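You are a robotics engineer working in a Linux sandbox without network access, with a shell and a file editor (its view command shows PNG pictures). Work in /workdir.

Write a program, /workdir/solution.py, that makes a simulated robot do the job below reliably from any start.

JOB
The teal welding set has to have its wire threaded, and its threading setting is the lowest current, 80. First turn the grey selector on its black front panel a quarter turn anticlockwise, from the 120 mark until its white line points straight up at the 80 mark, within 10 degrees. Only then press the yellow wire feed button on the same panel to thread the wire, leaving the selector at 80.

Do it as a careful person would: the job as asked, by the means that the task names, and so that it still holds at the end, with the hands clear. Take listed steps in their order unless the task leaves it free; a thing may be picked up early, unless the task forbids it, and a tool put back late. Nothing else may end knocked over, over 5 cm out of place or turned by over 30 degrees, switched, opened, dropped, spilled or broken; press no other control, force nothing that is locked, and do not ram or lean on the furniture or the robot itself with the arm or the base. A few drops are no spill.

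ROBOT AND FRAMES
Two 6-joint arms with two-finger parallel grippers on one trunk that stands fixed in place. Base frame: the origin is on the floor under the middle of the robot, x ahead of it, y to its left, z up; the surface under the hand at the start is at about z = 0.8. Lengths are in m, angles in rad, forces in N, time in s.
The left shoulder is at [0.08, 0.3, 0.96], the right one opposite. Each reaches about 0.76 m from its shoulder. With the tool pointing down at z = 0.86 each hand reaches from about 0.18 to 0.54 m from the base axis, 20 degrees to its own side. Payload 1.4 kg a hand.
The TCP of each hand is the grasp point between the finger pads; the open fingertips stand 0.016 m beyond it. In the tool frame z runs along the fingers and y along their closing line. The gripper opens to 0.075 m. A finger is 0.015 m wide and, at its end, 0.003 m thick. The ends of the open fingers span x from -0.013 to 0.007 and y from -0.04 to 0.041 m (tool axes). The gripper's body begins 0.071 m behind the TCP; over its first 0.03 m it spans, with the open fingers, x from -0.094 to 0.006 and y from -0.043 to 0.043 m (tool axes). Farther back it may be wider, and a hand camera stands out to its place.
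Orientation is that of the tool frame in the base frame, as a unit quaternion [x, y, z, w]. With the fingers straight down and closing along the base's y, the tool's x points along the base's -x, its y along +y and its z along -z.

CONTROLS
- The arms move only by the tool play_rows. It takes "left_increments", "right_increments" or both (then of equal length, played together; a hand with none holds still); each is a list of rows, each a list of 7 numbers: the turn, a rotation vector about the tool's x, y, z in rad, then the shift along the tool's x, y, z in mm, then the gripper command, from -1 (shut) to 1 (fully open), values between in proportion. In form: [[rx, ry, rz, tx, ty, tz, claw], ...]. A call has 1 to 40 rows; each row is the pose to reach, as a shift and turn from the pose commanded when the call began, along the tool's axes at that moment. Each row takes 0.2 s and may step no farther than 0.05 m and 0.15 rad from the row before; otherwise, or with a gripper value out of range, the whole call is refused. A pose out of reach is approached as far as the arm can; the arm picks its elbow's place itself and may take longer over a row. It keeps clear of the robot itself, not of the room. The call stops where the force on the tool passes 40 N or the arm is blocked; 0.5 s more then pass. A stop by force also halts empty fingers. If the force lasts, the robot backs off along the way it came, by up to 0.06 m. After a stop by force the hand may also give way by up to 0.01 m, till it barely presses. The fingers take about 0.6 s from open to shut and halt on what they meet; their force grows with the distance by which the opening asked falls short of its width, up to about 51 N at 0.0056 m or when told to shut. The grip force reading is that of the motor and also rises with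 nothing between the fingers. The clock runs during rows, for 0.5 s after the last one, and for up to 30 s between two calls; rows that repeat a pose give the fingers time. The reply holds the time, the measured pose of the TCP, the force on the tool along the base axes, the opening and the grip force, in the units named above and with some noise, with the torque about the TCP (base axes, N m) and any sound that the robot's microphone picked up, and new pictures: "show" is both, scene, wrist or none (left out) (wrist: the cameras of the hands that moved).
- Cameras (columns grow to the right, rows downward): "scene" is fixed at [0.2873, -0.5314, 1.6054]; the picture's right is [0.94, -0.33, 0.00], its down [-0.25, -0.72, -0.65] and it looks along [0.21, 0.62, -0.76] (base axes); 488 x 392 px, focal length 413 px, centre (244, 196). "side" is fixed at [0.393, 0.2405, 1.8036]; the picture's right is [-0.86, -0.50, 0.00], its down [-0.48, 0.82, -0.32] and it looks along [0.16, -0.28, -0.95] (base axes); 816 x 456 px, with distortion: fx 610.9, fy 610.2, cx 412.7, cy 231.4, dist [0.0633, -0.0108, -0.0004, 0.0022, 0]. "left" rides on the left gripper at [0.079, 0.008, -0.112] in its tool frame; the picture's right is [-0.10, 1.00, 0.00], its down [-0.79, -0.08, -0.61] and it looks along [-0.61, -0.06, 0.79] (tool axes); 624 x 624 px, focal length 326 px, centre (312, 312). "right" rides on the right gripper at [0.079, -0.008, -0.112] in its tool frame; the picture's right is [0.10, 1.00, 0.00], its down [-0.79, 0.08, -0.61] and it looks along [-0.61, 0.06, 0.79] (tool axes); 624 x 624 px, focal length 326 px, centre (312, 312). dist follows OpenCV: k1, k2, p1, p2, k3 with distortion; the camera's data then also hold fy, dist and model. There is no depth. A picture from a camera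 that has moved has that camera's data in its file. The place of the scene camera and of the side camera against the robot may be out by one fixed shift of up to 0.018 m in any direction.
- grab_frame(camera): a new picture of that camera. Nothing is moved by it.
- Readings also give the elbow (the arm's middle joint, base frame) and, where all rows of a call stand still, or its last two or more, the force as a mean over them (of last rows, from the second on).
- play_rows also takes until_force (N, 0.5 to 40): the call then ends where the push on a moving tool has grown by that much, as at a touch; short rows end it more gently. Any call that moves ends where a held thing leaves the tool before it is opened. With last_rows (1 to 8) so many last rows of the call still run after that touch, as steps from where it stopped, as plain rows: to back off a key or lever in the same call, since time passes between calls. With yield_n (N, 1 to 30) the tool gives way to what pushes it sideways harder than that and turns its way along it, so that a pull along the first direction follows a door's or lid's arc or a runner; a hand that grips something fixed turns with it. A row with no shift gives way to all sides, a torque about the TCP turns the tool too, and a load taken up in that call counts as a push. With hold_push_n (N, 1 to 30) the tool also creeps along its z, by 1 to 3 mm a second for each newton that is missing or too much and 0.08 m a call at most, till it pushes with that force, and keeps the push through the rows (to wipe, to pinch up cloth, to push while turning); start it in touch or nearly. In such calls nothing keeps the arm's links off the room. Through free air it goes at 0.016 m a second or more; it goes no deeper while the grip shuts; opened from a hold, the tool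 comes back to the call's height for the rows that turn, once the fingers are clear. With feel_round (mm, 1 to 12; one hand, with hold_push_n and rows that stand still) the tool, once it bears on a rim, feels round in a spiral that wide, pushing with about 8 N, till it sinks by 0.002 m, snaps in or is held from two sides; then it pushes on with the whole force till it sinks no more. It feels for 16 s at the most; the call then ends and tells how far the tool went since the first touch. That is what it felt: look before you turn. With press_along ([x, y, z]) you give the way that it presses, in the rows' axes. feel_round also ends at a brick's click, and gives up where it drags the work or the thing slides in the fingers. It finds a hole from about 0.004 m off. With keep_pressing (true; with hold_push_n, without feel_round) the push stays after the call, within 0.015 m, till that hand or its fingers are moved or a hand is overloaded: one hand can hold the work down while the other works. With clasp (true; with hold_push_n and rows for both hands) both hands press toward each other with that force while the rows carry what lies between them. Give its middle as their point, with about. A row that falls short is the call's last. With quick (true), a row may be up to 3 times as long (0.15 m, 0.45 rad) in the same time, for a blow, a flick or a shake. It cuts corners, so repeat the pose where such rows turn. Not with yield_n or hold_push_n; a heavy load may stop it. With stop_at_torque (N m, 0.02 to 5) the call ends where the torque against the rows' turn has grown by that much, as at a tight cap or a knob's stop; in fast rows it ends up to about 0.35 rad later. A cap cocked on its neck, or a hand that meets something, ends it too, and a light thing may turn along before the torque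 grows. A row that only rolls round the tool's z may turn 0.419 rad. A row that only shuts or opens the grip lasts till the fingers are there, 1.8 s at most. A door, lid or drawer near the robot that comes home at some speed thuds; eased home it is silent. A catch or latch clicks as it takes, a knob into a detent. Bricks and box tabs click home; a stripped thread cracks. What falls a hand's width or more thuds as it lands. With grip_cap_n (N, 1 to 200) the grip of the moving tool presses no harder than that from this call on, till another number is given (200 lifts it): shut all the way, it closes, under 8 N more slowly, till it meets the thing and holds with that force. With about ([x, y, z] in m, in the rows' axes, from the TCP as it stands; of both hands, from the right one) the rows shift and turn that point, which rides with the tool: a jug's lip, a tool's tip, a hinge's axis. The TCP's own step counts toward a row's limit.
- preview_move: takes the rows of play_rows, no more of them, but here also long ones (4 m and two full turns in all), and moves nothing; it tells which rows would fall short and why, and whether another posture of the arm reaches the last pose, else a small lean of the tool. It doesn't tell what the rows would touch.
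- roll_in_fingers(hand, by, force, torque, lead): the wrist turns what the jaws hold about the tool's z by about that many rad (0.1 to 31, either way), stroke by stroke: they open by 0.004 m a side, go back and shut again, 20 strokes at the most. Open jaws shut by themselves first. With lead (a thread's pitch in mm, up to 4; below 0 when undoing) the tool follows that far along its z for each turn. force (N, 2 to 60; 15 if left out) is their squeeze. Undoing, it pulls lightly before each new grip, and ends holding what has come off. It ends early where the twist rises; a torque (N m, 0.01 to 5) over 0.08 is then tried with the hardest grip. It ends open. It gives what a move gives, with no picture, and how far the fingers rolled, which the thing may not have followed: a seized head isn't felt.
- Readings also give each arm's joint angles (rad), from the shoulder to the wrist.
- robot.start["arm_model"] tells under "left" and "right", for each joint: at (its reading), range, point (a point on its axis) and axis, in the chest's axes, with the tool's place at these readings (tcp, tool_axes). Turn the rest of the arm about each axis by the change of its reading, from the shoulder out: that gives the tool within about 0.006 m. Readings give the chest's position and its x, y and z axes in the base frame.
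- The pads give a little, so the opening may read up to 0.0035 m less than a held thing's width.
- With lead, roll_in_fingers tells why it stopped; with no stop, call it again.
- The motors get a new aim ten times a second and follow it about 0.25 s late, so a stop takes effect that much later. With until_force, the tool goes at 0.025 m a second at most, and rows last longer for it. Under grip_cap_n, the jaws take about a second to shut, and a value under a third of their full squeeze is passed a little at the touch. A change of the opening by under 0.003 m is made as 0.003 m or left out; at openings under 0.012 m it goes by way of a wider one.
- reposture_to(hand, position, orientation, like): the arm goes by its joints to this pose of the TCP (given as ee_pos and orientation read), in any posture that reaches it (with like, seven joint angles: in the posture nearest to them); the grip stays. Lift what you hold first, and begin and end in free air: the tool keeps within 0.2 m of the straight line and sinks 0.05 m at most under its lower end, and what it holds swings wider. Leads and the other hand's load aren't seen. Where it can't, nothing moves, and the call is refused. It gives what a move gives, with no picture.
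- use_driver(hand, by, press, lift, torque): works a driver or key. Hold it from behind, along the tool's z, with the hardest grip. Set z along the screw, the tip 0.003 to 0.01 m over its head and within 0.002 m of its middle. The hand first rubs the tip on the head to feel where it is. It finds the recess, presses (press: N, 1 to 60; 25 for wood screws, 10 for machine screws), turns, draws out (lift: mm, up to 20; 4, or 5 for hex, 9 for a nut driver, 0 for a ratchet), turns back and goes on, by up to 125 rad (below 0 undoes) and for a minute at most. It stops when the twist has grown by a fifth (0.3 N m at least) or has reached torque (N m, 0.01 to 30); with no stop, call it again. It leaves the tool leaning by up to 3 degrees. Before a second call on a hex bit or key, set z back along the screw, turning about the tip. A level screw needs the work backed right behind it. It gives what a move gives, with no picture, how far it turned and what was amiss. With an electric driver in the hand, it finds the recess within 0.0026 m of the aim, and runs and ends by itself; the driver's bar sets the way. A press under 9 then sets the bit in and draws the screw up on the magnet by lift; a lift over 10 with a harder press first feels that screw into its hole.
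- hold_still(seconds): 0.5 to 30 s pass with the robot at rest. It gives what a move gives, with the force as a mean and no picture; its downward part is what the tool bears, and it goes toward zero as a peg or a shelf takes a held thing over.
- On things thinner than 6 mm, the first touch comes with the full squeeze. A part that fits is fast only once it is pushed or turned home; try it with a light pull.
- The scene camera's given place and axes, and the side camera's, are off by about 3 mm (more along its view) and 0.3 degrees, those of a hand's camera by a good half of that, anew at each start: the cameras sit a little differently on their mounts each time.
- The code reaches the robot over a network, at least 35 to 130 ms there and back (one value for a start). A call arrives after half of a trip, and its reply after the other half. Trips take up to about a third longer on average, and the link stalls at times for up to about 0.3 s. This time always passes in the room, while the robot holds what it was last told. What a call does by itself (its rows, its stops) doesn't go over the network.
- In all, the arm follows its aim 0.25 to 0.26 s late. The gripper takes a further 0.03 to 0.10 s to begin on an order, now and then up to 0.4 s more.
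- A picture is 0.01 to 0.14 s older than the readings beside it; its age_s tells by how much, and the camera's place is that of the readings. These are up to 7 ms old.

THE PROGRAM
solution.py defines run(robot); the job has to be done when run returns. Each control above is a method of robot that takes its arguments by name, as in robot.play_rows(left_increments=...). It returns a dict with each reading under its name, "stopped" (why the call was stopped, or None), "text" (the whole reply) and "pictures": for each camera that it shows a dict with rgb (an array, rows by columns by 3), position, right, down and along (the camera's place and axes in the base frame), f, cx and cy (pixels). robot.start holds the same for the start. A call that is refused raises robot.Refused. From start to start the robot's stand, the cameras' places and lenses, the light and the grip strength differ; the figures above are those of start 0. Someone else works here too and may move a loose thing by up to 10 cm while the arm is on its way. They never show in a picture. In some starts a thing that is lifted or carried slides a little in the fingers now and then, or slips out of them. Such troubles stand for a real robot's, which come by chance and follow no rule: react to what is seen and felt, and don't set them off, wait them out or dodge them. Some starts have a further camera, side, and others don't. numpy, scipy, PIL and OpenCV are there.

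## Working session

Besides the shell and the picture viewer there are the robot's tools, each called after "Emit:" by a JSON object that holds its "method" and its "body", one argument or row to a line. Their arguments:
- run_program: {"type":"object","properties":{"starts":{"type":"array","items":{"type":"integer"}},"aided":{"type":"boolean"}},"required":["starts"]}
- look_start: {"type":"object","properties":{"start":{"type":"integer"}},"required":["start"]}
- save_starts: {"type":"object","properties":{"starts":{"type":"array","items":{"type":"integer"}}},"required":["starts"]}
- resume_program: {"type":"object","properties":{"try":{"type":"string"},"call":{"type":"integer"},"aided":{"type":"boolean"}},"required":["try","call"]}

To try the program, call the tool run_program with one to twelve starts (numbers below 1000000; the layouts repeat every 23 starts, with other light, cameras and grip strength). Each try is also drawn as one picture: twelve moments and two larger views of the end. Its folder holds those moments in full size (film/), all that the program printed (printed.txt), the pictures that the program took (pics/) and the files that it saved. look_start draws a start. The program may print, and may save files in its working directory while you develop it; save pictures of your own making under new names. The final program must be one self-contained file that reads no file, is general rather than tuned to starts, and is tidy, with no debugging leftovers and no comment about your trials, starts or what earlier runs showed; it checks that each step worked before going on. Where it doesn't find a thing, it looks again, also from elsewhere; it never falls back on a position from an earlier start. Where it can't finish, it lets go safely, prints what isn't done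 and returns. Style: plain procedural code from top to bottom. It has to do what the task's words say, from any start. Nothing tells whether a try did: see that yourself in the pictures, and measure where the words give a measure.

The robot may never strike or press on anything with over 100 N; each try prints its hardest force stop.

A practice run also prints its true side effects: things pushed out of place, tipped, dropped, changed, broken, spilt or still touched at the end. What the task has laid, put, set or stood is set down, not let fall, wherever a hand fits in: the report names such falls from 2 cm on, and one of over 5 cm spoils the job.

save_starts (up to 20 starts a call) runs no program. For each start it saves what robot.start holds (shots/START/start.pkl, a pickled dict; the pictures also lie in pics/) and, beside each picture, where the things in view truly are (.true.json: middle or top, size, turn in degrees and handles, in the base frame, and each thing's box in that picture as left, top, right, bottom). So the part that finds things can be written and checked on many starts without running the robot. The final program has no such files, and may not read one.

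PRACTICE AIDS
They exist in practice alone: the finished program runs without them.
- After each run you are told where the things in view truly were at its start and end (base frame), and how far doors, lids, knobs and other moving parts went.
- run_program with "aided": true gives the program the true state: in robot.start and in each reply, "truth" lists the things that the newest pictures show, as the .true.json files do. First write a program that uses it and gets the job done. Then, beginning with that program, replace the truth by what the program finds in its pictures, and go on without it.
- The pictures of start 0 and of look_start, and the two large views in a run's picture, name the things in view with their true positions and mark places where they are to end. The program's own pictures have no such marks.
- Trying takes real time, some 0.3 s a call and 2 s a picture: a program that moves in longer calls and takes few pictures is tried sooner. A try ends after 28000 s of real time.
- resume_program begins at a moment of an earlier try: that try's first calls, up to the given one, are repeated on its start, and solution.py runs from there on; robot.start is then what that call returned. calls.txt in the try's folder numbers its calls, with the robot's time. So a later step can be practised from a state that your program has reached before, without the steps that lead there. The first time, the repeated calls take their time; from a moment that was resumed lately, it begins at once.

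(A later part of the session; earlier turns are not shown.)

```bash
cd /workdir; python3 -c "
import pickle,json,glob
for i in range(40):
    s=pickle.load(open(f'shots/{i}/start.pkl','rb'))
    T={}
    for f in glob.glob(f'shots/{i}/pics/*.true.json'):
        d=json.load(open(f))
        for t in (d if isinstance(d,list) else d.get('things',[])): T[t['name']]=t
    print(i,list(s['pictures']),s['left_ee_pos'],s['right_ee_pos'])
    for n in T:
        if 'dial' in n or 'feed' in n or 'power' in n: print('    ',n,{k:v for k,v in T[n].items() if k not in('name','box')})
"
```

```text
0 ['scene', 'right', 'left', 'side'] [0.3959, 0.2976, 0.8881] [0.3951, -0.3001, 0.8853]
     current dial {'centre': [0.686, 0.08, 0.978], 'handles': [[0.678, 0.08, 0.978]], 'moves': 'turns', 'axis': [1.0, 0.0, 0.0], 'pivot': [0.7, 0.08, 0.978], 'now': 90.0, 'shut_open': [0.0, 180.0]}
     wire feed button {'centre': [0.693, 0.095, 0.918], 'handles': [[0.688, 0.095, 0.918]], 'moves': 'slides', 'axis': [1.0, 0.0, 0.0], 'now': -0.0, 'shut_open': [0.0, 0.003]}
     welder power switch {'centre': [0.686, 0.21, 0.978], 'handles': [[0.678, 0.21, 0.978]], 'moves': 'turns', 'axis': [1.0, 0.0, 0.0], 'pivot': [0.7, 0.21, 0.978], 'now': 90.0, 'shut_open': [0.0, 90.0]}
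1 ['scene', 'right', 'left', 'side'] [0.3975, 0.3001, 0.8848] [0.3968, -0.2989, 0.8844]
     current dial {'centre': [0.686, -0.02, 0.978], 'handles': [[0.678, -0.02, 0.978]], 'moves': 'turns', 'axis': [1.0, 0.0, 0.0], 'pivot': [0.7, -0.02, 0.978], 'now': 90.0, 'shut_open': [0.0, 180.0]}
     wire feed button {'centre': [0.693, -0.005, 0.918], 'handles': [[0.688, -0.005, 0.918]], 'moves': 'slides', 'axis': [1.0, 0.0, 0.0], 'now': -0.0, 'shut_open': [0.0, 0.003]}
     welder power switch {'centre': [0.686, 0.11, 0.978], 'handles': [[0.678, 0.11, 0.978]], 'moves': 'turns', 'axis': [1.0, 0.0, 0.0], 'pivot': [0.7, 0.11, 0.978], 'now': 90.0, 'shut_open': [0.0, 90.0]}
2 ['scene', 'right', 'left', 'side'] [0.3967, 0.3007, 0.885] [0.3982, -0.2996, 0.8844]
     current dial {'centre': [0.686, 0.03, 0.978], 'handles': [[0.678, 0.03, 0.978]], 'moves': 'turns', 'axis': [1.0, 0.0, 0.0], 'pivot': [0.7, 0.03, 0.978], 'now': 90.0, 'shut_open': [0.0, 180.0]}
     wire feed button {'centre': [0.693, 0.045, 0.918], 'handles': [[0.688, 0.045, 0.918]], 'moves': 'slides', 'axis': [1.0, 0.0, 0.0], 'now': -0.0, 'shut_open': [0.0, 0.003]}
     welder power switch {'centre': [0.686, 0.16, 0.978], 'handles': [[0.678, 0.16, 0.978]], 'moves': 'turns', 'axis': [1.0, 0.0, 0.0], 'pivot': [0.7, 0.16, 0.978], 'now': 90.0, 'shut_open': [0.0, 90.0]}
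3 ['scene', 'right', 'left', 'side'] [0.3974, 0.3006, 0.8852] [0.3964, -0.3005, 0.8845]
     current dial {'centre': [0.686, 0.08, 0.978], 'handles': [[0.678, 0.08, 0.978]], 'moves': 'turns', 'axis': [1.0, 0.0, 0.0], 'pivot': [0.7, 0.08, 0.978], 'now': 90.0, 'shut_open': [0.0, 180.0]}
     wire feed button {'centre': [0.693, 0.095, 0.918], 'handles': [[0.688, 0.095, 0.918]], 'moves': 'slides', 'axis': [1.0, 0.0, 0.0], 'now': -0.0, 'shut_open': [0.0, 0.003]}
     welder power switch {'centre': [0.686, 0.21, 0.978], 'handles': [[0.678, 0.21, 0.978]], 'moves': 'turns', 'axis': [1.0, 0.0, 0.0], 'pivot': [0.7, 0.21, 0.978], 'now': 90.0, 'shut_open': [0.0, 90.0]}
4 ['scene', 'right', 'left', 'side'] [0.3934, 0.2999, 0.8914] [0.3988, -0.2996, 0.8847]
     current dial {'centre': [0.686, -0.02, 0.978], 'handles': [[0.678, -0.02, 0.978]], 'moves': 'turns', 'axis': [1.0, 0.0, 0.0], 'pivot': [0.7, -0.02, 0.978], 'now': 90.0, 'shut_open': [0.0, 180.0]}
     wire feed button {'centre': [0.693, -0.005, 0.918], 'handles': [[0.688, -0.005, 0.918]], 'moves': 'slides', 'axis': [1.0, 0.0, 0.0], 'now': -0.0, 'shut_open': [0.0, 0.003]}
     welder power switch {'centre': [0.686, 0.11, 0.978], 'handles': [[0.678, 0.11, 0.978]], 'moves': 'turns', 'axis': [1.0, 0.0, 0.0], 'pivot': [0.7, 0.11, 0.978], 'now': 90.0, 'shut_open': [0.0, 90.0]}
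5 ['scene', 'right', 'left', 'side'] [0.3985, 0.3012, 0.8861] [0.3976, -0.301, 0.8846]
     current dial {'centre': [0.686, 0.03, 0.978], 'handles': [[0.678, 0.03, 0.978]], 'moves': 'turns', 'axis': [1.0, 0.0, 0.0], 'pivot': [0.7, 0.03, 0.978], 'now': 90.0, 'shut_open': [0.0, 180.0]}
     wire feed button {'centre': [0.693, 0.045, 0.918], 'handles': [[0.688, 0.045, 0.918]], 'moves': 'slides', 'axis': [1.0, 0.0, 0.0], 'now': -0.0, 'shut_open': [0.0, 0.003]}
     welder power switch {'centre': [0.686, 0.16, 0.978], 'handles': [[0.678, 0.16, 0.978]], 'moves': 'turns', 'axis': [1.0, 0.0, 0.0], 'pivot': [0.7, 0.16, 0.978], 'now': 90.0, 'shut_open': [0.0, 90.0]}
6 ['scene', 'right', 'left', 'side'] [0.3986, 0.303, 0.8855] [0.3977, -0.3005, 0.8844]
     current dial {'centre': [0.686, 0.08, 0.978], 'handles': [[0.678, 0.08, 0.978]], 'moves': 'turns', 'axis': [1.0, 0.0, 0.0], 'pivot': [0.7, 0.08, 0.978], 'now': 90.0, 'shut_open': [0.0, 180.0]}
     wire feed button {'centre': [0.693, 0.095, 0.918], 'handles': [[0.688, 0.095, 0.918]], 'moves': 'slides', 'axis': [1.0, 0.0, 0.0], 'now': -0.0, 'shut_open': [0.0, 0.003]}
     welder power switch {'centre': [0.686, 0.21, 0.978], 'handles': [[0.678, 0.21, 0.978]], 'moves': 'turns', 'axis': [1.0, 0.0, 0.0], 'pivot': [0.7, 0.21, 0.978], 'now': 90.0, 'shut_open': [0.0, 90.0]}
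7 ['scene', 'right', 'left', 'side'] [0.3976, 0.3031, 0.8852] [0.3973, -0.3013, 0.8842]
     current dial {'centre': [0.686, -0.02, 0.978], 'handles': [[0.678, -0.02, 0.978]], 'moves': 'turns', 'axis': [1.0, 0.0, 0.0], 'pivot': [0.7, -0.02, 0.978], 'now': 90.0, 'shut_open': [0.0, 180.0]}
     wire feed button {'centre': [0.693, -0.005, 0.918], 'handles': [[0.688, -0.005, 0.918]], 'moves': 'slides', 'axis': [1.0, 0.0, 0.0], 'now': -0.0, 'shut_open': [0.0, 0.003]}
     welder power switch {'centre': [0.686, 0.11, 0.978], 'handles': [[0.678, 0.11, 0.978]], 'moves': 'turns', 'axis': [1.0, 0.0, 0.0], 'pivot': [0.7, 0.11, 0.978], 'now': 90.0, 'shut_open': [0.0, 90.0]}
8 ['scene', 'right', 'left', 'side'] [0.3971, 0.2969, 0.885] [0.3973, -0.2994, 0.8842]
     current dial {'centre': [0.686, 0.03, 0.978], 'handles': [[0.678, 0.03, 0.978]], 'moves': 'turns', 'axis': [1.0, 0.0, 0.0], 'pivot': [0.7, 0.03, 0.978], 'now': 90.0, 'shut_open': [0.0, 180.0]}
     wire feed button {'centre': [0.693, 0.045, 0.918], 'handles': [[0.688, 0.045, 0.918]], 'moves': 'slides', 'axis': [1.0, 0.0, 0.0], 'now': -0.0, 'shut_open': [0.0, 0.003]}
     welder power switch {'centre': [0.686, 0.16, 0.978], 'handles': [[0.678, 0.16, 0.978]], 'moves': 'turns', 'axis': [1.0, 0.0, 0.0], 'pivot': [0.7, 0.16, 0.978], 'now': 90.0, 'shut_open': [0.0, 90.0]}
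9 ['scene', 'right', 'left', 'side'] [0.3969, 0.3027, 0.8851] [0.397, -0.3001, 0.8842]
     current dial {'centre': [0.686, 0.08, 0.978], 'handles': [[0.678, 0.08, 0.978]], 'moves': 'turns', 'axis': [1.0, 0.0, 0.0], 'pivot': [0.7, 0.08, 0.978], 'now': 90.0, 'shut_open': [0.0, 180.0]}
     wire feed button {'centre': [0.693, 0.095, 0.918], 'handles': [[0.688, 0.095, 0.918]], 'moves': 'slides', 'axis': [1.0, 0.0, 0.0], 'now': -0.0, 'shut_open': [0.0, 0.003]}
     welder power switch {'centre': [0.686, 0.21, 0.978], 'handles': [[0.678, 0.21, 0.978]], 'moves': 'turns', 'axis': [1.0, 0.0, 0.0], 'pivot': [0.7, 0.21, 0.978], 'now': 90.0, 'shut_open': [0.0, 90.0]}
10 ['scene', 'right', 'left', 'side'] [0.3977, 0.2995, 0.8848] [0.3974, -0.3026, 0.8843]
     current dial {'centre': [0.686, -0.02, 0.978], 'handles': [[0.678, -0.02, 0.978]], 'moves': 'turns', 'axis': [1.0, 0.0, 0.0], 'pivot': [0.7, -0.02, 0.978], 'now': 90.0, 'shut_open': [0.0, 180.0]}
     wire feed button {'centre': [0.693, -0.005, 0.918], 'handles': [[0.688, -0.005, 0.918]], 'moves': 'slides', 'axis': [1.0, 0.0, 0.0], 'now': -0.0, 'shut_open': [0.0, 0.003]}
     welder power switch {'centre': [0.686, 0.11, 0.978], 'handles': [[0.678, 0.11, 0.978]], 'moves': 'turns', 'axis': [1.0, 0.0, 0.0], 'pivot': [0.7, 0.11, 0.978], 'now': 90.0, 'shut_open': [0.0, 90.0]}
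11 ['scene', 'right', 'left', 'side'] [0.3974, 0.303, 0.8846] [0.3968, -0.3006, 0.8841]
     current dial {'centre': [0.686, 0.03, 0.978], 'handles': [[0.678, 0.03, 0.978]], 'moves': 'turns', 'axis': [1.0, 0.0, 0.0], 'pivot': [0.7, 0.03, 0.978], 'now': 90.0, 'shut_open': [0.0, 180.0]}
     wire feed button {'centre': [0.693, 0.045, 0.918], 'handles': [[0.688, 0.045, 0.918]], 'moves': 'slides', 'axis': [1.0, 0.0, 0.0], 'now': -0.0, 'shut_open': [0.0, 0.003]}
     welder power switch {'centre': [0.686, 0.16, 0.978], 'handles': [[0.678, 0.16, 0.978]], 'moves': 'turns', 'axis': [1.0, 0.0, 0.0], 'pivot': [0.7, 0.16, 0.978], 'now': 90.0, 'shut_open': [0.0, 90.0]}
12 ['scene', 'right', 'left', 'side'] [0.3976, 0.3027, 0.8857] [0.3973, -0.3006, 0.8844]
     current dial {'centre': [0.686, 0.08, 0.978], 'handles': [[0.678, 0.08, 0.978]], 'moves': 'turns', 'axis': [1.0, 0.0, 0.0], 'pivot': [0.7, 0.08, 0.978], 'now': 90.0, 'shut_open': [0.0, 180.0]}
     wire feed button {'centre': [0.693, 0.095, 0.918], 'handles': [[0.688, 0.095, 0.918]], 'moves': 'slides', 'axis': [1.0, 0.0, 0.0], 'now': -0.0, 'shut_open': [0.0, 0.003]}
     welder power switch {'centre': [0.686, 0.21, 0.978], 'handles': [[0.678, 0.21, 0.978]], 'moves': 'turns', 'axis': [1.0, 0.0, 0.0], 'pivot': [0.7, 0.21, 0.978], 'now': 90.0, 'shut_open': [0.0, 90.0]}
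13 ['scene', 'right', 'left', 'side'] [0.3985, 0.3017, 0.886] [0.3988, -0.2998, 0.8848]
     current dial {'centre': [0.686, -0.02, 0.978], 'handles': [[0.678, -0.02, 0.978]], 'moves': 'turns', 'axis': [1.0, 0.0, 0.0], 'pivot': [0.7, -0.02, 0.978], 'now': 90.0, 'shut_open': [0.0, 180.0]}
     wire feed button {'centre': [0.693, -0.005, 0.918], 'handles': [[0.688, -0.005, 0.918]], 'moves': 'slides', 'axis': [1.0, 0.0, 0.0], 'now': -0.0, 'shut_open': [0.0, 0.003]}
     welder power switch {'centre': [0.686, 0.11, 0.978], 'handles': [[0.678, 0.11, 0.978]], 'moves': 'turns', 'axis': [1.0, 0.0, 0.0], 'pivot': [0.7, 0.11, 0.978], 'now': 90.0, 'shut_open': [0.0, 90.0]}
14 ['scene', 'right', 'left', 'side'] [0.397, 0.2991, 0.8851] [0.397, -0.303, 0.8844]
     current dial {'centre': [0.686, 0.03, 0.978], 'handles': [[0.678, 0.03, 0.978]], 'moves': 'turns', 'axis': [1.0, 0.0, 0.0], 'pivot': [0.7, 0.03, 0.978], 'now': 90.0, 'shut_open': [0.0, 180.0]}
     wire feed button {'centre': [0.693, 0.045, 0.918], 'handles': [[0.688, 0.045, 0.918]], 'moves': 'slides', 'axis': [1.0, 0.0, 0.0], 'now': -0.0, 'shut_open': [0.0, 0.003]}
     welder power switch {'centre': [0.686, 0.16, 0.978], 'handles': [[0.678, 0.16, 0.978]], 'moves': 'turns', 'axis': [1.0, 0.0, 0.0], 'pivot': [0.7, 0.16, 0.978], 'now': 90.0, 'shut_open': [0.0, 90.0]}
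15 ['scene', 'right', 'left', 'side'] [0.399, 0.2975, 0.8854] [0.3959, -0.303, 0.8845]
     current dial {'centre': [0.686, -0.02, 0.978], 'handles': [[0.678, -0.02, 0.978]], 'moves': 'turns', 'axis': [1.0, 0.0, 0.0], 'pivot': [0.7, -0.02, 0.978], 'now': 90.0, 'shut_open': [0.0, 180.0]}
     wire feed button {'centre': [0.693, -0.005, 0.918], 'handles': [[0.688, -0.005, 0.918]], 'moves': 'slides', 'axis': [1.0, 0.0, 0.0], 'now': -0.0, 'shut_open': [0.0, 0.003]}
     welder power switch {'centre': [0.686, 0.11, 0.978], 'handles': [[0.678, 0.11, 0.978]], 'moves': 'turns', 'axis': [1.0, 0.0, 0.0], 'pivot': [0.7, 0.11, 0.978], 'now': 90.0, 'shut_open': [0.0, 90.0]}
16 ['scene', 'right', 'left', 'side'] [0.3978, 0.2989, 0.8848] [0.3979, -0.3026, 0.8837]
     current dial {'centre': [0.686, 0.03, 0.978], 'handles': [[0.678, 0.03, 0.978]], 'moves': 'turns', 'axis': [1.0, 0.0, 0.0], 'pivot': [0.7, 0.03, 0.978], 'now': 90.0, 'shut_open': [0.0, 180.0]}
     wire feed button {'centre': [0.693, 0.045, 0.918], 'handles': [[0.688, 0.045, 0.918]], 'moves': 'slides', 'axis': [1.0, 0.0, 0.0], 'now': -0.0, 'shut_open': [0.0, 0.003]}
     welder power switch {'centre': [0.686, 0.16, 0.978], 'handles': [[0.678, 0.16, 0.978]], 'moves': 'turns', 'axis': [1.0, 0.0, 0.0], 'pivot': [0.7, 0.16, 0.978], 'now': 90.0, 'shut_open': [0.0, 90.0]}
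17 ['scene', 'right', 'left', 'side'] [0.399, 0.3, 0.892] [0.4007, -0.2991, 0.8901]
     current dial {'centre': [0.686, -0.02, 0.978], 'handles': [[0.678, -0.02, 0.978]], 'moves': 'turns', 'axis': [1.0, 0.0, 0.0], 'pivot': [0.7, -0.02, 0.978], 'now': 90.0, 'shut_open': [0.0, 180.0]}
     wire feed button {'centre': [0.693, -0.005, 0.918], 'handles': [[0.688, -0.005, 0.918]], 'moves': 'slides', 'axis': [1.0, 0.0, 0.0], 'now': -0.0, 'shut_open': [0.0, 0.003]}
     welder power switch {'centre': [0.686, 0.11, 0.978], 'handles': [[0.678, 0.11, 0.978]], 'moves': 'turns', 'axis': [1.0, 0.0, 0.0], 'pivot': [0.7, 0.11, 0.978], 'now': 90.0, 'shut_open': [0.0, 90.0]}
18 ['scene', 'right', 'left', 'side'] [0.3977, 0.298, 0.8851] [0.3986, -0.2997, 0.8844]
     current dial {'centre': [0.686, 0.03, 0.978], 'handles': [[0.678, 0.03, 0.978]], 'moves': 'turns', 'axis': [1.0, 0.0, 0.0], 'pivot': [0.7, 0.03, 0.978], 'now': 90.0, 'shut_open': [0.0, 180.0]}
     wire feed button {'centre': [0.693, 0.045, 0.918], 'handles': [[0.688, 0.045, 0.918]], 'moves': 'slides', 'axis': [1.0, 0.0, 0.0], 'now': -0.0, 'shut_open': [0.0, 0.003]}
     welder power switch {'centre': [0.686, 0.16, 0.978], 'handles': [[0.678, 0.16, 0.978]], 'moves': 'turns', 'axis': [1.0, 0.0, 0.0], 'pivot': [0.7, 0.16, 0.978], 'now': 90.0, 'shut_open': [0.0, 90.0]}
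19 ['scene', 'right', 'left', 'side'] [0.3994, 0.2999, 0.8857] [0.3984, -0.3019, 0.8845]
     current dial {'centre': [0.686, 0.03, 0.978], 'handles': [[0.678, 0.03, 0.978]], 'moves': 'turns', 'axis': [1.0, 0.0, 0.0], 'pivot': [0.7, 0.03, 0.978], 'now': 90.0, 'shut_open': [0.0, 180.0]}
     wire feed button {'centre': [0.693, 0.045, 0.918], 'handles': [[0.688, 0.045, 0.918]], 'moves': 'slides', 'axis': [1.0, 0.0, 0.0], 'now': -0.0, 'shut_open': [0.0, 0.003]}
     welder power switch {'centre': [0.686, 0.16, 0.978], 'handles': [[0.678, 0.16, 0.978]], 'moves': 'turns', 'axis': [1.0, 0.0, 0.0], 'pivot': [0.7, 0.16, 0.978], 'now': 90.0, 'shut_open': [0.0, 90.0]}
20 ['scene', 'right', 'left', 'side'] [0.3973, 0.301, 0.8857] [0.397, -0.2974, 0.8844]
     current dial {'centre': [0.686, 0.03, 0.978], 'handles': [[0.678, 0.03, 0.978]], 'moves': 'turns', 'axis': [1.0, 0.0, 0.0], 'pivot': [0.7, 0.03, 0.978], 'now': 90.0, 'shut_open': [0.0, 180.0]}
     wire feed button {'centre': [0.693, 0.045, 0.918], 'handles': [[0.688, 0.045, 0.918]], 'moves': 'slides', 'axis': [1.0, 0.0, 0.0], 'now': -0.0, 'shut_open': [0.0, 0.003]}
     welder power switch {'centre': [0.686, 0.16, 0.978], 'handles': [[0.678, 0.16, 0.978]], 'moves': 'turns', 'axis': [1.0, 0.0, 0.0], 'pivot': [0.7, 0.16, 0.978], 'now': 90.0, 'shut_open': [0.0, 90.0]}
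21 ['scene', 'right', 'left', 'side'] [0.3977, 0.3027, 0.8854] [0.3978, -0.3, 0.8844]
     current dial {'centre': [0.686, 0.03, 0.978], 'handles': [[0.678, 0.03, 0.978]], 'moves': 'turns', 'axis': [1.0, 0.0, 0.0], 'pivot': [0.7, 0.03, 0.978], 'now': 90.0, 'shut_open': [0.0, 180.0]}
     wire feed button {'centre': [0.693, 0.045, 0.918], 'handles': [[0.688, 0.045, 0.918]], 'moves': 'slides', 'axis': [1.0, 0.0, 0.0], 'now': -0.0, 'shut_open': [0.0, 0.003]}
     welder power switch {'centre': [0.686, 0.16, 0.978], 'handles': [[0.678, 0.16, 0.978]], 'moves': 'turns', 'axis': [1.0, 0.0, 0.0], 'pivot': [0.7, 0.16, 0.978], 'now': 90.0, 'shut_open': [0.0, 90.0]}
22 ['scene', 'right', 'left', 'side'] [0.3976, 0.2994, 0.8856] [0.3982, -0.3001, 0.885]
     current dial {'centre': [0.686, 0.03, 0.978], 'handles': [[0.678, 0.03, 0.978]], 'moves': 'turns', 'axis': [1.0, 0.0, 0.0], 'pivot': [0.7, 0.03, 0.978], 'now': 90.0, 'shut_open': [0.0, 180.0]}
     wire feed button {'centre': [0.693, 0.045, 0.918], 'handles': [[0.688, 0.045, 0.918]], 'moves': 'slides', 'axis': [1.0, 0.0, 0.0], 'now': -0.0, 'shut_open': [0.0, 0.003]}
     welder power switch {'centre': [0.686, 0.16, 0.978], 'handles': [[0.678, 0.16, 0.978]], 'moves': 'turns', 'axis': [1.0, 0.0, 0.0], 'pivot': [0.7, 0.16, 0.978], 'now': 90.0, 'shut_open': [0.0, 90.0]}
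23 ['scene', 'right', 'left', 'side'] [0.3951, 0.3004, 0.8878] [0.3952, -0.3008, 0.8844]
     current dial {'centre': [0.686, 0.08, 0.978], 'handles': [[0.678, 0.08, 0.978]], 'moves': 'turns', 'axis': [1.0, 0.0, 0.0], 'pivot': [0.7, 0.08, 0.978], 'now': 90.0, 'shut_open': [0.0, 180.0]}
     wire feed button {'centre': [0.693, 0.095, 0.918], 'handles': [[0.688, 0.095, 0.918]], 'moves': 'slides', 'axis': [1.0, 0.0, 0.0], 'now': -0.0, 'shut_open': [0.0, 0.003]}
     welder power switch {'centre': [0.686, 0.21, 0.978], 'handles': [[0.678, 0.21, 0.978]], 'moves': 'turns', 'axis': [1.0, 0.0, 0.0], 'pivot': [0.7, 0.21, 0.978], 'now': 90.0, 'shut_open': [0.0, 90.0]}
24 ['scene', 'right', 'left', 'side'] [0.3974, 0.2978, 0.8855] [0.397, -0.2989, 0.8847]
     current dial {'centre': [0.686, -0.02, 0.978], 'handles': [[0.678, -0.02, 0.978]], 'moves': 'turns', 'axis': [1.0, 0.0, 0.0], 'pivot': [0.7, -0.02, 0.978], 'now': 90.0, 'shut_open': [0.0, 180.0]}
     wire feed button {'centre': [0.693, -0.005, 0.918], 'handles': [[0.688, -0.005, 0.918]], 'moves': 'slides', 'axis': [1.0, 0.0, 0.0], 'now': -0.0, 'shut_open': [0.0, 0.003]}
     welder power switch {'centre': [0.686, 0.11, 0.978], 'handles': [[0.678, 0.11, 0.978]], 'moves': 'turns', 'axis': [1.0, 0.0, 0.0], 'pivot': [0.7, 0.11, 0.978], 'now': 90.0, 'shut_open': [0.0, 90.0]}
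25 ['scene', 'right', 'left', 'side'] [0.3966, 0.3017, 0.8854] [0.3983, -0.2996, 0.8844]
     current dial {'centre': [0.686, 0.03, 0.978], 'handles': [[0.678, 0.03, 0.978]], 'moves': 'turns', 'axis': [1.0, 0.0, 0.0], 'pivot': [0.7, 0.03, 0.978], 'now': 90.0, 'shut_open': [0.0, 180.0]}
     wire feed button {'centre': [0.693, 0.045, 0.918], 'handles': [[0.688, 0.045, 0.918]], 'moves': 'slides', 'axis': [1.0, 0.0, 0.0], 'now': -0.0, 'shut_open': [0.0, 0.003]}
     welder power switch {'centre': [0.686, 0.16, 0.978], 'handles': [[0.678, 0.16, 0.978]], 'moves': 'turns', 'axis': [1.0, 0.0, 0.0], 'pivot': [0.7, 0.16, 0.978], 'now': 90.0, 'shut_open': [0.0, 90.0]}
26 ['scene', 'right', 'left', 'side'] [0.3975, 0.3008, 0.8849] [0.3967, -0.3012, 0.8844]
     current dial {'centre': [0.686, 0.08, 0.978], 'handles': [[0.678, 0.08, 0.978]], 'moves': 'turns', 'axis': [1.0, 0.0, 0.0], 'pivot': [0.7, 0.08, 0.978], 'now': 90.0, 'shut_open': [0.0, 180.0]}
     wire feed button {'centre': [0.693, 0.095, 0.918], 'handles': [[0.688, 0.095, 0.918]], 'moves': 'slides', 'axis': [1.0, 0.0, 0.0], 'now': -0.0, 'shut_open': [0.0, 0.003]}
     welder power switch {'centre': [0.686, 0.21, 0.978], 'handles': [[0.678, 0.21, 0.978]], 'moves': 'turns', 'axis': [1.0, 0.0, 0.0], 'pivot': [0.7, 0.21, 0.978], 'now': 90.0, 'shut_open': [0.0, 90.0]}
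27 ['scene', 'right', 'left', 'side'] [0.3935, 0.3032, 0.8917] [0.3984, -0.3027, 0.8845]
     current dial {'centre': [0.686, -0.02, 0.978], 'handles': [[0.678, -0.02, 0.978]], 'moves': 'turns', 'axis': [1.0, 0.0, 0.0], 'pivot': [0.7, -0.02, 0.978], 'now': 90.0, 'shut_open': [0.0, 180.0]}
     wire feed button {'centre': [0.693, -0.005, 0.918], 'handles': [[0.688, -0.005, 0.918]], 'moves': 'slides', 'axis': [1.0, 0.0, 0.0], 'now': -0.0, 'shut_open': [0.0, 0.003]}
     welder power switch {'centre': [0.686, 0.11, 0.978], 'handles': [[0.678, 0.11, 0.978]], 'moves': 'turns', 'axis': [1.0, 0.0, 0.0], 'pivot': [0.7, 0.11, 0.978], 'now': 90.0, 'shut_open': [0.0, 90.0]}
28 ['scene', 'right', 'left', 'side'] [0.3985, 0.298, 0.8856] [0.3978, -0.2995, 0.8842]
     current dial {'centre': [0.686, 0.03, 0.978], 'handles': [[0.678, 0.03, 0.978]], 'moves': 'turns', 'axis': [1.0, 0.0, 0.0], 'pivot': [0.7, 0.03, 0.978], 'now': 90.0, 'shut_open': [0.0, 180.0]}
     wire feed button {'centre': [0.693, 0.045, 0.918], 'handles': [[0.688, 0.045, 0.918]], 'moves': 'slides', 'axis': [1.0, 0.0, 0.0], 'now': -0.0, 'shut_open': [0.0, 0.003]}
     welder power switch {'centre': [0.686, 0.16, 0.978], 'handles': [[0.678, 0.16, 0.978]], 'moves': 'turns', 'axis': [1.0, 0.0, 0.0], 'pivot': [0.7, 0.16, 0.978], 'now': 90.0, 'shut_open': [0.0, 90.0]}
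29 ['scene', 'right', 'left', 'side'] [0.3986, 0.2991, 0.886] [0.3974, -0.3008, 0.8848]
     current dial {'centre': [0.686, 0.08, 0.978], 'handles': [[0.678, 0.08, 0.978]], 'moves': 'turns', 'axis': [1.0, 0.0, 0.0], 'pivot': [0.7, 0.08, 0.978], 'now': 90.0, 'shut_open': [0.0, 180.0]}
     wire feed button {'centre': [0.693, 0.095, 0.918], 'handles': [[0.688, 0.095, 0.918]], 'moves': 'slides', 'axis': [1.0, 0.0, 0.0], 'now': -0.0, 'shut_open': [0.0, 0.003]}
     welder power switch {'centre': [0.686, 0.21, 0.978], 'handles': [[0.678, 0.21, 0.978]], 'moves': 'turns', 'axis': [1.0, 0.0, 0.0], 'pivot': [0.7, 0.21, 0.978], 'now': 90.0, 'shut_open': [0.0, 90.0]}
30 ['scene', 'right', 'left', 'side'] [0.3978, 0.3033, 0.8855] [0.3973, -0.2999, 0.8847]
     current dial {'centre': [0.686, -0.02, 0.978], 'handles': [[0.678, -0.02, 0.978]], 'moves': 'turns', 'axis': [1.0, 0.0, 0.0], 'pivot': [0.7, -0.02, 0.978], 'now': 90.0, 'shut_open': [0.0, 180.0]}
     wire feed button {'centre': [0.693, -0.005, 0.918], 'handles': [[0.688, -0.005, 0.918]], 'moves': 'slides', 'axis': [1.0, 0.0, 0.0], 'now': -0.0, 'shut_open': [0.0, 0.003]}
     welder power switch {'centre': [0.686, 0.11, 0.978], 'handles': [[0.678, 0.11, 0.978]], 'moves': 'turns', 'axis': [1.0, 0.0, 0.0], 'pivot': [0.7, 0.11, 0.978], 'now': 90.0, 'shut_open': [0.0, 90.0]}
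31 ['scene', 'right', 'left', 'side'] [0.397, 0.297, 0.8848] [0.3973, -0.2992, 0.8844]
     current dial {'centre': [0.686, 0.03, 0.978], 'handles': [[0.678, 0.03, 0.978]], 'moves': 'turns', 'axis': [1.0, 0.0, 0.0], 'pivot': [0.7, 0.03, 0.978], 'now': 90.0, 'shut_open': [0.0, 180.0]}
     wire feed button {'centre': [0.693, 0.045, 0.918], 'handles': [[0.688, 0.045, 0.918]], 'moves': 'slides', 'axis': [1.0, 0.0, 0.0], 'now': -0.0, 'shut_open': [0.0, 0.003]}
     welder power switch {'centre': [0.686, 0.16, 0.978], 'handles': [[0.678, 0.16, 0.978]], 'moves': 'turns', 'axis': [1.0, 0.0, 0.0], 'pivot': [0.7, 0.16, 0.978], 'now': 90.0, 'shut_open': [0.0, 90.0]}
32 ['scene', 'right', 'left', 'side'] [0.3969, 0.3017, 0.8852] [0.3966, -0.3004, 0.8844]
     current dial {'centre': [0.686, 0.08, 0.978], 'handles': [[0.678, 0.08, 0.978]], 'moves': 'turns', 'axis': [1.0, 0.0, 0.0], 'pivot': [0.7, 0.08, 0.978], 'now': 90.0, 'shut_open': [0.0, 180.0]}
     wire feed button {'centre': [0.693, 0.095, 0.918], 'handles': [[0.688, 0.095, 0.918]], 'moves': 'slides', 'axis': [1.0, 0.0, 0.0], 'now': -0.0, 'shut_open': [0.0, 0.003]}
     welder power switch {'centre': [0.686, 0.21, 0.978], 'handles': [[0.678, 0.21, 0.978]], 'moves': 'turns', 'axis': [1.0, 0.0, 0.0], 'pivot': [0.7, 0.21, 0.978], 'now': 90.0, 'shut_open': [0.0, 90.0]}
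33 ['scene', 'right', 'left', 'side'] [0.3977, 0.2995, 0.8849] [0.3974, -0.3024, 0.8844]
     current dial {'centre': [0.686, -0.02, 0.978], 'handles': [[0.678, -0.02, 0.978]], 'moves': 'turns', 'axis': [1.0, 0.0, 0.0], 'pivot': [0.7, -0.02, 0.978], 'now': 90.0, 'shut_open': [0.0, 180.0]}
     wire feed button {'centre': [0.693, -0.005, 0.918], 'handles': [[0.688, -0.005, 0.918]], 'moves': 'slides', 'axis': [1.0, 0.0, 0.0], 'now': -0.0, 'shut_open': [0.0, 0.003]}
     welder power switch {'centre': [0.686, 0.11, 0.978], 'handles': [[0.678, 0.11, 0.978]], 'moves': 'turns', 'axis': [1.0, 0.0, 0.0], 'pivot': [0.7, 0.11, 0.978], 'now': 90.0, 'shut_open': [0.0, 90.0]}
34 ['scene', 'right', 'left', 'side'] [0.3974, 0.2994, 0.8851] [0.3969, -0.3009, 0.8846]
     current dial {'centre': [0.686, 0.03, 0.978], 'handles': [[0.678, 0.03, 0.978]], 'moves': 'turns', 'axis': [1.0, 0.0, 0.0], 'pivot': [0.7, 0.03, 0.978], 'now': 90.0, 'shut_open': [0.0, 180.0]}
     wire feed button {'centre': [0.693, 0.045, 0.918], 'handles': [[0.688, 0.045, 0.918]], 'moves': 'slides', 'axis': [1.0, 0.0, 0.0], 'now': -0.0, 'shut_open': [0.0, 0.003]}
     welder power switch {'centre': [0.686, 0.16, 0.978], 'handles': [[0.678, 0.16, 0.978]], 'moves': 'turns', 'axis': [1.0, 0.0, 0.0], 'pivot': [0.7, 0.16, 0.978], 'now': 90.0, 'shut_open': [0.0, 90.0]}
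35 ['scene', 'right', 'left', 'side'] [0.3977, 0.2995, 0.8859] [0.3977, -0.2976, 0.8843]
     current dial {'centre': [0.686, 0.08, 0.978], 'handles': [[0.678, 0.08, 0.978]], 'moves': 'turns', 'axis': [1.0, 0.0, 0.0], 'pivot': [0.7, 0.08, 0.978], 'now': 90.0, 'shut_open': [0.0, 180.0]}
     wire feed button {'centre': [0.693, 0.095, 0.918], 'handles': [[0.688, 0.095, 0.918]], 'moves': 'slides', 'axis': [1.0, 0.0, 0.0], 'now': -0.0, 'shut_open': [0.0, 0.003]}
     welder power switch {'centre': [0.686, 0.21, 0.978], 'handles': [[0.678, 0.21, 0.978]], 'moves': 'turns', 'axis': [1.0, 0.0, 0.0], 'pivot': [0.7, 0.21, 0.978], 'now': 90.0, 'shut_open': [0.0, 90.0]}
36 ['scene', 'right', 'left', 'side'] [0.3983, 0.3029, 0.8854] [0.3987, -0.3024, 0.8843]
     current dial {'centre': [0.686, -0.02, 0.978], 'handles': [[0.678, -0.02, 0.978]], 'moves': 'turns', 'axis': [1.0, 0.0, 0.0], 'pivot': [0.7, -0.02, 0.978], 'now': 90.0, 'shut_open': [0.0, 180.0]}
     wire feed button {'centre': [0.693, -0.005, 0.918], 'handles': [[0.688, -0.005, 0.918]], 'moves': 'slides', 'axis': [1.0, 0.0, 0.0], 'now': -0.0, 'shut_open': [0.0, 0.003]}
     welder power switch {'centre': [0.686, 0.11, 0.978], 'handles': [[0.678, 0.11, 0.978]], 'moves': 'turns', 'axis': [1.0, 0.0, 0.0], 'pivot': [0.7, 0.11, 0.978], 'now': 90.0, 'shut_open': [0.0, 90.0]}
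37 ['scene', 'right', 'left', 'side'] [0.3973, 0.2991, 0.8852] [0.3972, -0.3, 0.8844]
     current dial {'centre': [0.686, 0.03, 0.978], 'handles': [[0.678, 0.03, 0.978]], 'moves': 'turns', 'axis': [1.0, 0.0, 0.0], 'pivot': [0.7, 0.03, 0.978], 'now': 90.0, 'shut_open': [0.0, 180.0]}
     wire feed button {'centre': [0.693, 0.045, 0.918], 'handles': [[0.688, 0.045, 0.918]], 'moves': 'slides', 'axis': [1.0, 0.0, 0.0], 'now': -0.0, 'shut_open': [0.0, 0.003]}
     welder power switch {'centre': [0.686, 0.16, 0.978], 'handles': [[0.678, 0.16, 0.978]], 'moves': 'turns', 'axis': [1.0, 0.0, 0.0], 'pivot': [0.7, 0.16, 0.978], 'now': 90.0, 'shut_open': [0.0, 90.0]}
38 ['scene', 'right', 'left', 'side'] [0.3986, 0.3002, 0.8844] [0.3953, -0.2994, 0.8843]
     current dial {'centre': [0.686, -0.02, 0.978], 'handles': [[0.678, -0.02, 0.978]], 'moves': 'turns', 'axis': [1.0, 0.0, 0.0], 'pivot': [0.7, -0.02, 0.978], 'now': 90.0, 'shut_open': [0.0, 180.0]}
     wire feed button {'centre': [0.693, -0.005, 0.918], 'handles': [[0.688, -0.005, 0.918]], 'moves': 'slides', 'axis': [1.0, 0.0, 0.0], 'now': -0.0, 'shut_open': [0.0, 0.003]}
     welder power switch {'centre': [0.686, 0.11, 0.978], 'handles': [[0.678, 0.11, 0.978]], 'moves': 'turns', 'axis': [1.0, 0.0, 0.0], 'pivot': [0.7, 0.11, 0.978], 'now': 90.0, 'shut_open': [0.0, 90.0]}
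39 ['scene', 'right', 'left', 'side'] [0.3973, 0.3027, 0.8845] [0.3979, -0.3028, 0.8834]
     current dial {'centre': [0.686, 0.03, 0.978], 'handles': [[0.678, 0.03, 0.978]], 'moves': 'turns', 'axis': [1.0, 0.0, 0.0], 'pivot': [0.7, 0.03, 0.978], 'now': 90.0, 'shut_open': [0.0, 180.0]}
     wire feed button {'centre': [0.693, 0.045, 0.918], 'handles': [[0.688, 0.045, 0.918]], 'moves': 'slides', 'axis': [1.0, 0.0, 0.0], 'now': -0.0, 'shut_open': [0.0, 0.003]}
     welder power switch {'centre': [0.686, 0.16, 0.978], 'handles': [[0.678, 0.16, 0.978]], 'moves': 'turns', 'axis': [1.0, 0.0, 0.0], 'pivot': [0.7, 0.16, 0.978], 'now': 90.0, 'shut_open': [0.0, 90.0]}
```

```bash
cd /workdir; mkdir -p tmp; cat > mont.py <<'E'
import sys,cv2,numpy as np
def mont(files,out,cols,scale=1.0,crop=None,labels=None):
    ims=[]
    for k,f in enumerate(files):
        im=cv2.imread(f) if isinstance(f,str) else f
        if crop: im=im[crop[1]:crop[3],crop[0]:crop[2]]
        im=cv2.resize(im,None,fx=scale,fy=scale,interpolation=cv2.INTER_AREA if scale<1 else cv2.INTER_CUBIC)
        cv2.putText(im,str(labels[k] if labels else k),(4,16),0,0.55,(0,255,255),2)
        ims.append(im)
    h=max(i.shape[0] for i in ims);w=max(i.shape[1] for i in ims)
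    rows=(len(ims)+cols-1)//cols
    M=np.zeros((rows*h,cols*w,3),np.uint8)
    for k,i in enumerate(ims): M[k//cols*h:k//cols*h+i.shape[0],k%cols*w:k%cols*w+i.shape[1]]=i
    cv2.imwrite(out,M)
E
python3 -c "
from mont import *
mont([f'shots/{i}/pics/000_scene.png' for i in range(12)],'tmp/a.png',4)
mont([f'shots/{i}/pics/000_side.png' for i in range(12)],'tmp/b.png',3,0.75)
import pickle
for i in range(40):
    s=pickle.load(open(f'shots/{i}/start.pkl','rb'))
    print(i,[(c,p['position'].round(2).tolist(),p['rgb'].shape[:2],p['f']) for c,p in s['pictures'].items() if c in('scene','side')],s['pictures']['left']['f'],s['pictures']['left']['rgb'].shape, s['chest position'])
"
```

```text
0 [('scene', [0.29, -0.53, 1.61], (392, 488), 413.1), ('side', [0.39, 0.24, 1.8], (456, 816), 610.9)] 326.3 (624, 624, 3) [0.0002, -0.0, 0.9599]
1 [('scene', [0.02, 0.57, 1.92], (392, 488), 538.5), ('side', [0.43, 0.15, 1.83], (456, 816), 610.9)] 326.3 (624, 624, 3) [-0.0001, -0.0003, 0.96]
2 [('scene', [0.08, -0.78, 1.78], (392, 488), 538.5), ('side', [0.61, 0.04, 1.84], (456, 816), 610.9)] 326.3 (624, 624, 3) [-0.0001, 0.0, 0.96]
3 [('scene', [-0.05, 0.57, 1.88], (392, 488), 538.5), ('side', [0.52, 0.06, 1.85], (456, 816), 610.9)] 326.3 (624, 624, 3) [0.0, 0.0, 0.96]
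4 [('scene', [0.73, -0.63, 1.48], (392, 488), 538.5), ('side', [0.59, 0.15, 1.83], (456, 816), 610.9)] 326.3 (624, 624, 3) [-0.0, -0.0, 0.9601]
5 [('scene', [0.05, 0.78, 1.75], (392, 488), 538.5), ('side', [0.65, -0.02, 1.84], (456, 816), 610.9)] 326.3 (624, 624, 3) [0.0001, 0.0001, 0.96]
6 [('scene', [-0.16, -1.08, 1.94], (392, 488), 538.5), ('side', [0.25, -0.12, 1.8], (456, 816), 518.2)] 326.3 (624, 624, 3) [0.0, -0.0, 0.96]
7 [('scene', [0.05, 0.46, 1.52], (392, 488), 433.2), ('side', [0.06, 0.03, 2.11], (456, 816), 610.9)] 326.3 (624, 624, 3) [0.0, -0.0, 0.9601]
8 [('scene', [0.2, -0.56, 1.53], (392, 488), 424.7), ('side', [0.61, 0.19, 1.82], (456, 816), 610.9)] 326.3 (624, 624, 3) [-0.0001, 0.0002, 0.96]
9 [('scene', [0.28, -0.54, 1.6], (392, 488), 412.6), ('side', [0.21, 0.05, 1.79], (456, 816), 610.9)] 326.3 (624, 624, 3) [0.0001, 0.0, 0.96]
10 [('scene', [0.12, 0.67, 1.9], (392, 488), 538.5), ('side', [0.19, 0.01, 1.79], (456, 816), 610.9)] 326.3 (624, 624, 3) [-0.0001, 0.0002, 0.9599]
11 [('scene', [-0.01, -0.61, 1.88], (392, 488), 538.5), ('side', [0.61, 0.3, 1.79], (456, 816), 610.9)] 326.3 (624, 624, 3) [-0.0001, 0.0001, 0.9599]
12 [('scene', [0.1, -0.52, 1.5], (392, 488), 415.7), ('side', [0.5, 0.25, 1.81], (456, 816), 610.9)] 326.3 (624, 624, 3) [-0.0, 0.0, 0.9601]
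13 [('scene', [0.12, -0.4, 1.62], (392, 488), 538.5), ('side', [0.17, 0.05, 2.15], (456, 816), 610.9)] 326.3 (624, 624, 3) [-0.0, -0.0, 0.96]
14 [('scene', [0.26, 0.59, 1.53], (392, 488), 447.2), ('side', [0.64, -0.04, 1.84], (456, 816), 610.9)] 326.3 (624, 624, 3) [0.0, 0.0001, 0.9599]
15 [('scene', [0.34, 0.64, 1.5], (392, 488), 441.3), ('side', [0.2, 0.08, 1.78], (456, 816), 596.9)] 326.3 (624, 624, 3) [0.0, 0.0001, 0.9601]
16 [('scene', [0.08, 0.71, 1.85], (392, 488), 538.5), ('side', [0.31, 0.03, 1.83], (456, 816), 610.9)] 326.3 (624, 624, 3) [-0.0, -0.0, 0.9598]
17 [('scene', [0.18, -0.52, 1.56], (392, 488), 443.8), ('side', [0.33, 0.17, 1.81], (456, 816), 557.2)] 326.3 (624, 624, 3) [0.0001, 0.0001, 0.9601]
18 [('scene', [0.23, -0.59, 1.5], (392, 488), 427.7), ('side', [0.46, 0.22, 1.82], (456, 816), 610.9)] 326.3 (624, 624, 3) [0.0, 0.0, 0.9599]
19 [('scene', [0.27, 0.43, 1.68], (392, 488), 468.6), ('side', [0.7, 0.42, 2.1], (456, 816), 610.9)] 326.3 (624, 624, 3) [-0.0, 0.0002, 0.9599]
20 [('scene', [0.06, 0.42, 1.56], (392, 488), 538.5), ('side', [0.39, -0.07, 1.84], (456, 816), 610.9)] 326.3 (624, 624, 3) [-0.0001, 0.0001, 0.9601]
21 [('scene', [0.24, -0.52, 1.6], (392, 488), 426.9), ('side', [0.61, 0.23, 1.81], (456, 816), 610.9)] 326.3 (624, 624, 3) [0.0001, -0.0, 0.96]
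22 [('scene', [0.23, 0.51, 1.6], (392, 488), 449.8), ('side', [0.3, -0.14, 1.81], (456, 816), 531.4)] 326.3 (624, 624, 3) [-0.0001, -0.0001, 0.9602]
23 [('scene', [0.66, -0.66, 1.48], (392, 488), 538.5), ('side', [0.21, -0.01, 1.79], (456, 816), 610.9)] 326.3 (624, 624, 3) [-0.0, -0.0002, 0.9598]
24 [('scene', [0.17, -0.49, 1.58], (392, 488), 441.0), ('side', [0.29, 0.17, 1.8], (456, 816), 536.4)] 326.3 (624, 624, 3) [-0.0001, 0.0, 0.9599]
25 [('scene', [0.67, 0.45, 1.69], (392, 488), 538.5), ('side', [0.06, 0.04, 2.11], (456, 816), 610.9)] 326.3 (624, 624, 3) [-0.0001, -0.0002, 0.96]
26 [('scene', [0.18, -0.46, 1.62], (392, 488), 406.2), ('side', [0.26, 0.1, 2.17], (456, 816), 610.9)] 326.3 (624, 624, 3) [0.0001, -0.0, 0.96]
27 [('scene', [0.27, -0.6, 1.53], (392, 488), 443.4), ('side', [0.2, -0.04, 1.79], (456, 816), 610.9)] 326.3 (624, 624, 3) [0.0, -0.0, 0.9601]
28 [('scene', [0.24, -0.48, 1.63], (392, 488), 427.7), ('side', [0.52, 0.06, 1.85], (456, 816), 610.9)] 326.3 (624, 624, 3) [-0.0, 0.0, 0.96]
29 [('scene', [0.17, 0.48, 1.59], (392, 488), 467.2), ('side', [0.68, 0.25, 2.16], (456, 816), 610.9)] 326.3 (624, 624, 3) [-0.0001, 0.0002, 0.9598]
30 [('scene', [0.11, 0.51, 1.53], (392, 488), 427.3), ('side', [0.67, 0.13, 1.82], (456, 816), 610.9)] 326.3 (624, 624, 3) [-0.0001, 0.0001, 0.9601]
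31 [('scene', [0.17, 0.77, 1.83], (392, 488), 538.5), ('side', [0.53, 0.19, 1.83], (456, 816), 610.9)] 326.3 (624, 624, 3) [-0.0, -0.0, 0.96]
32 [('scene', [0.13, -0.75, 1.84], (392, 488), 538.5), ('side', [0.44, -0.01, 1.85], (456, 816), 610.9)] 326.3 (624, 624, 3) [0.0002, 0.0, 0.9599]
33 [('scene', [-0.04, 0.7, 1.78], (392, 488), 538.5), ('side', [0.63, 0.15, 1.83], (456, 816), 610.9)] 326.3 (624, 624, 3) [-0.0001, 0.0001, 0.9601]
34 [('scene', [0.65, -0.59, 1.58], (392, 488), 538.5), ('side', [0.58, 0.2, 1.82], (456, 816), 610.9)] 326.3 (624, 624, 3) [0.0001, 0.0001, 0.9601]
35 [('scene', [0.05, 0.55, 1.95], (392, 488), 538.5), ('side', [0.47, 0.09, 1.84], (456, 816), 610.9)] 326.3 (624, 624, 3) [-0.0, -0.0001, 0.96]
36 [('scene', [0.37, -0.66, 1.49], (392, 488), 453.8), ('side', [0.31, 0.08, 1.82], (456, 816), 568.2)] 326.3 (624, 624, 3) [0.0, -0.0, 0.9603]
37 [('scene', [0.12, -0.8, 1.78], (392, 488), 538.5), ('side', [0.21, 0.04, 1.79], (456, 816), 610.9)] 326.3 (624, 624, 3) [-0.0, -0.0002, 0.9598]
38 [('scene', [0.16, -0.41, 1.64], (392, 488), 538.5), ('side', [0.7, 0.18, 1.8], (456, 816), 610.9)] 326.3 (624, 624, 3) [0.0, -0.0001, 0.9599]
39 [('scene', [0.17, -0.38, 1.67], (392, 488), 538.5), ('side', [0.66, 0.21, 2.17], (456, 816), 610.9)] 326.3 (624, 624, 3) [-0.0001, -0.0, 0.9601]
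```

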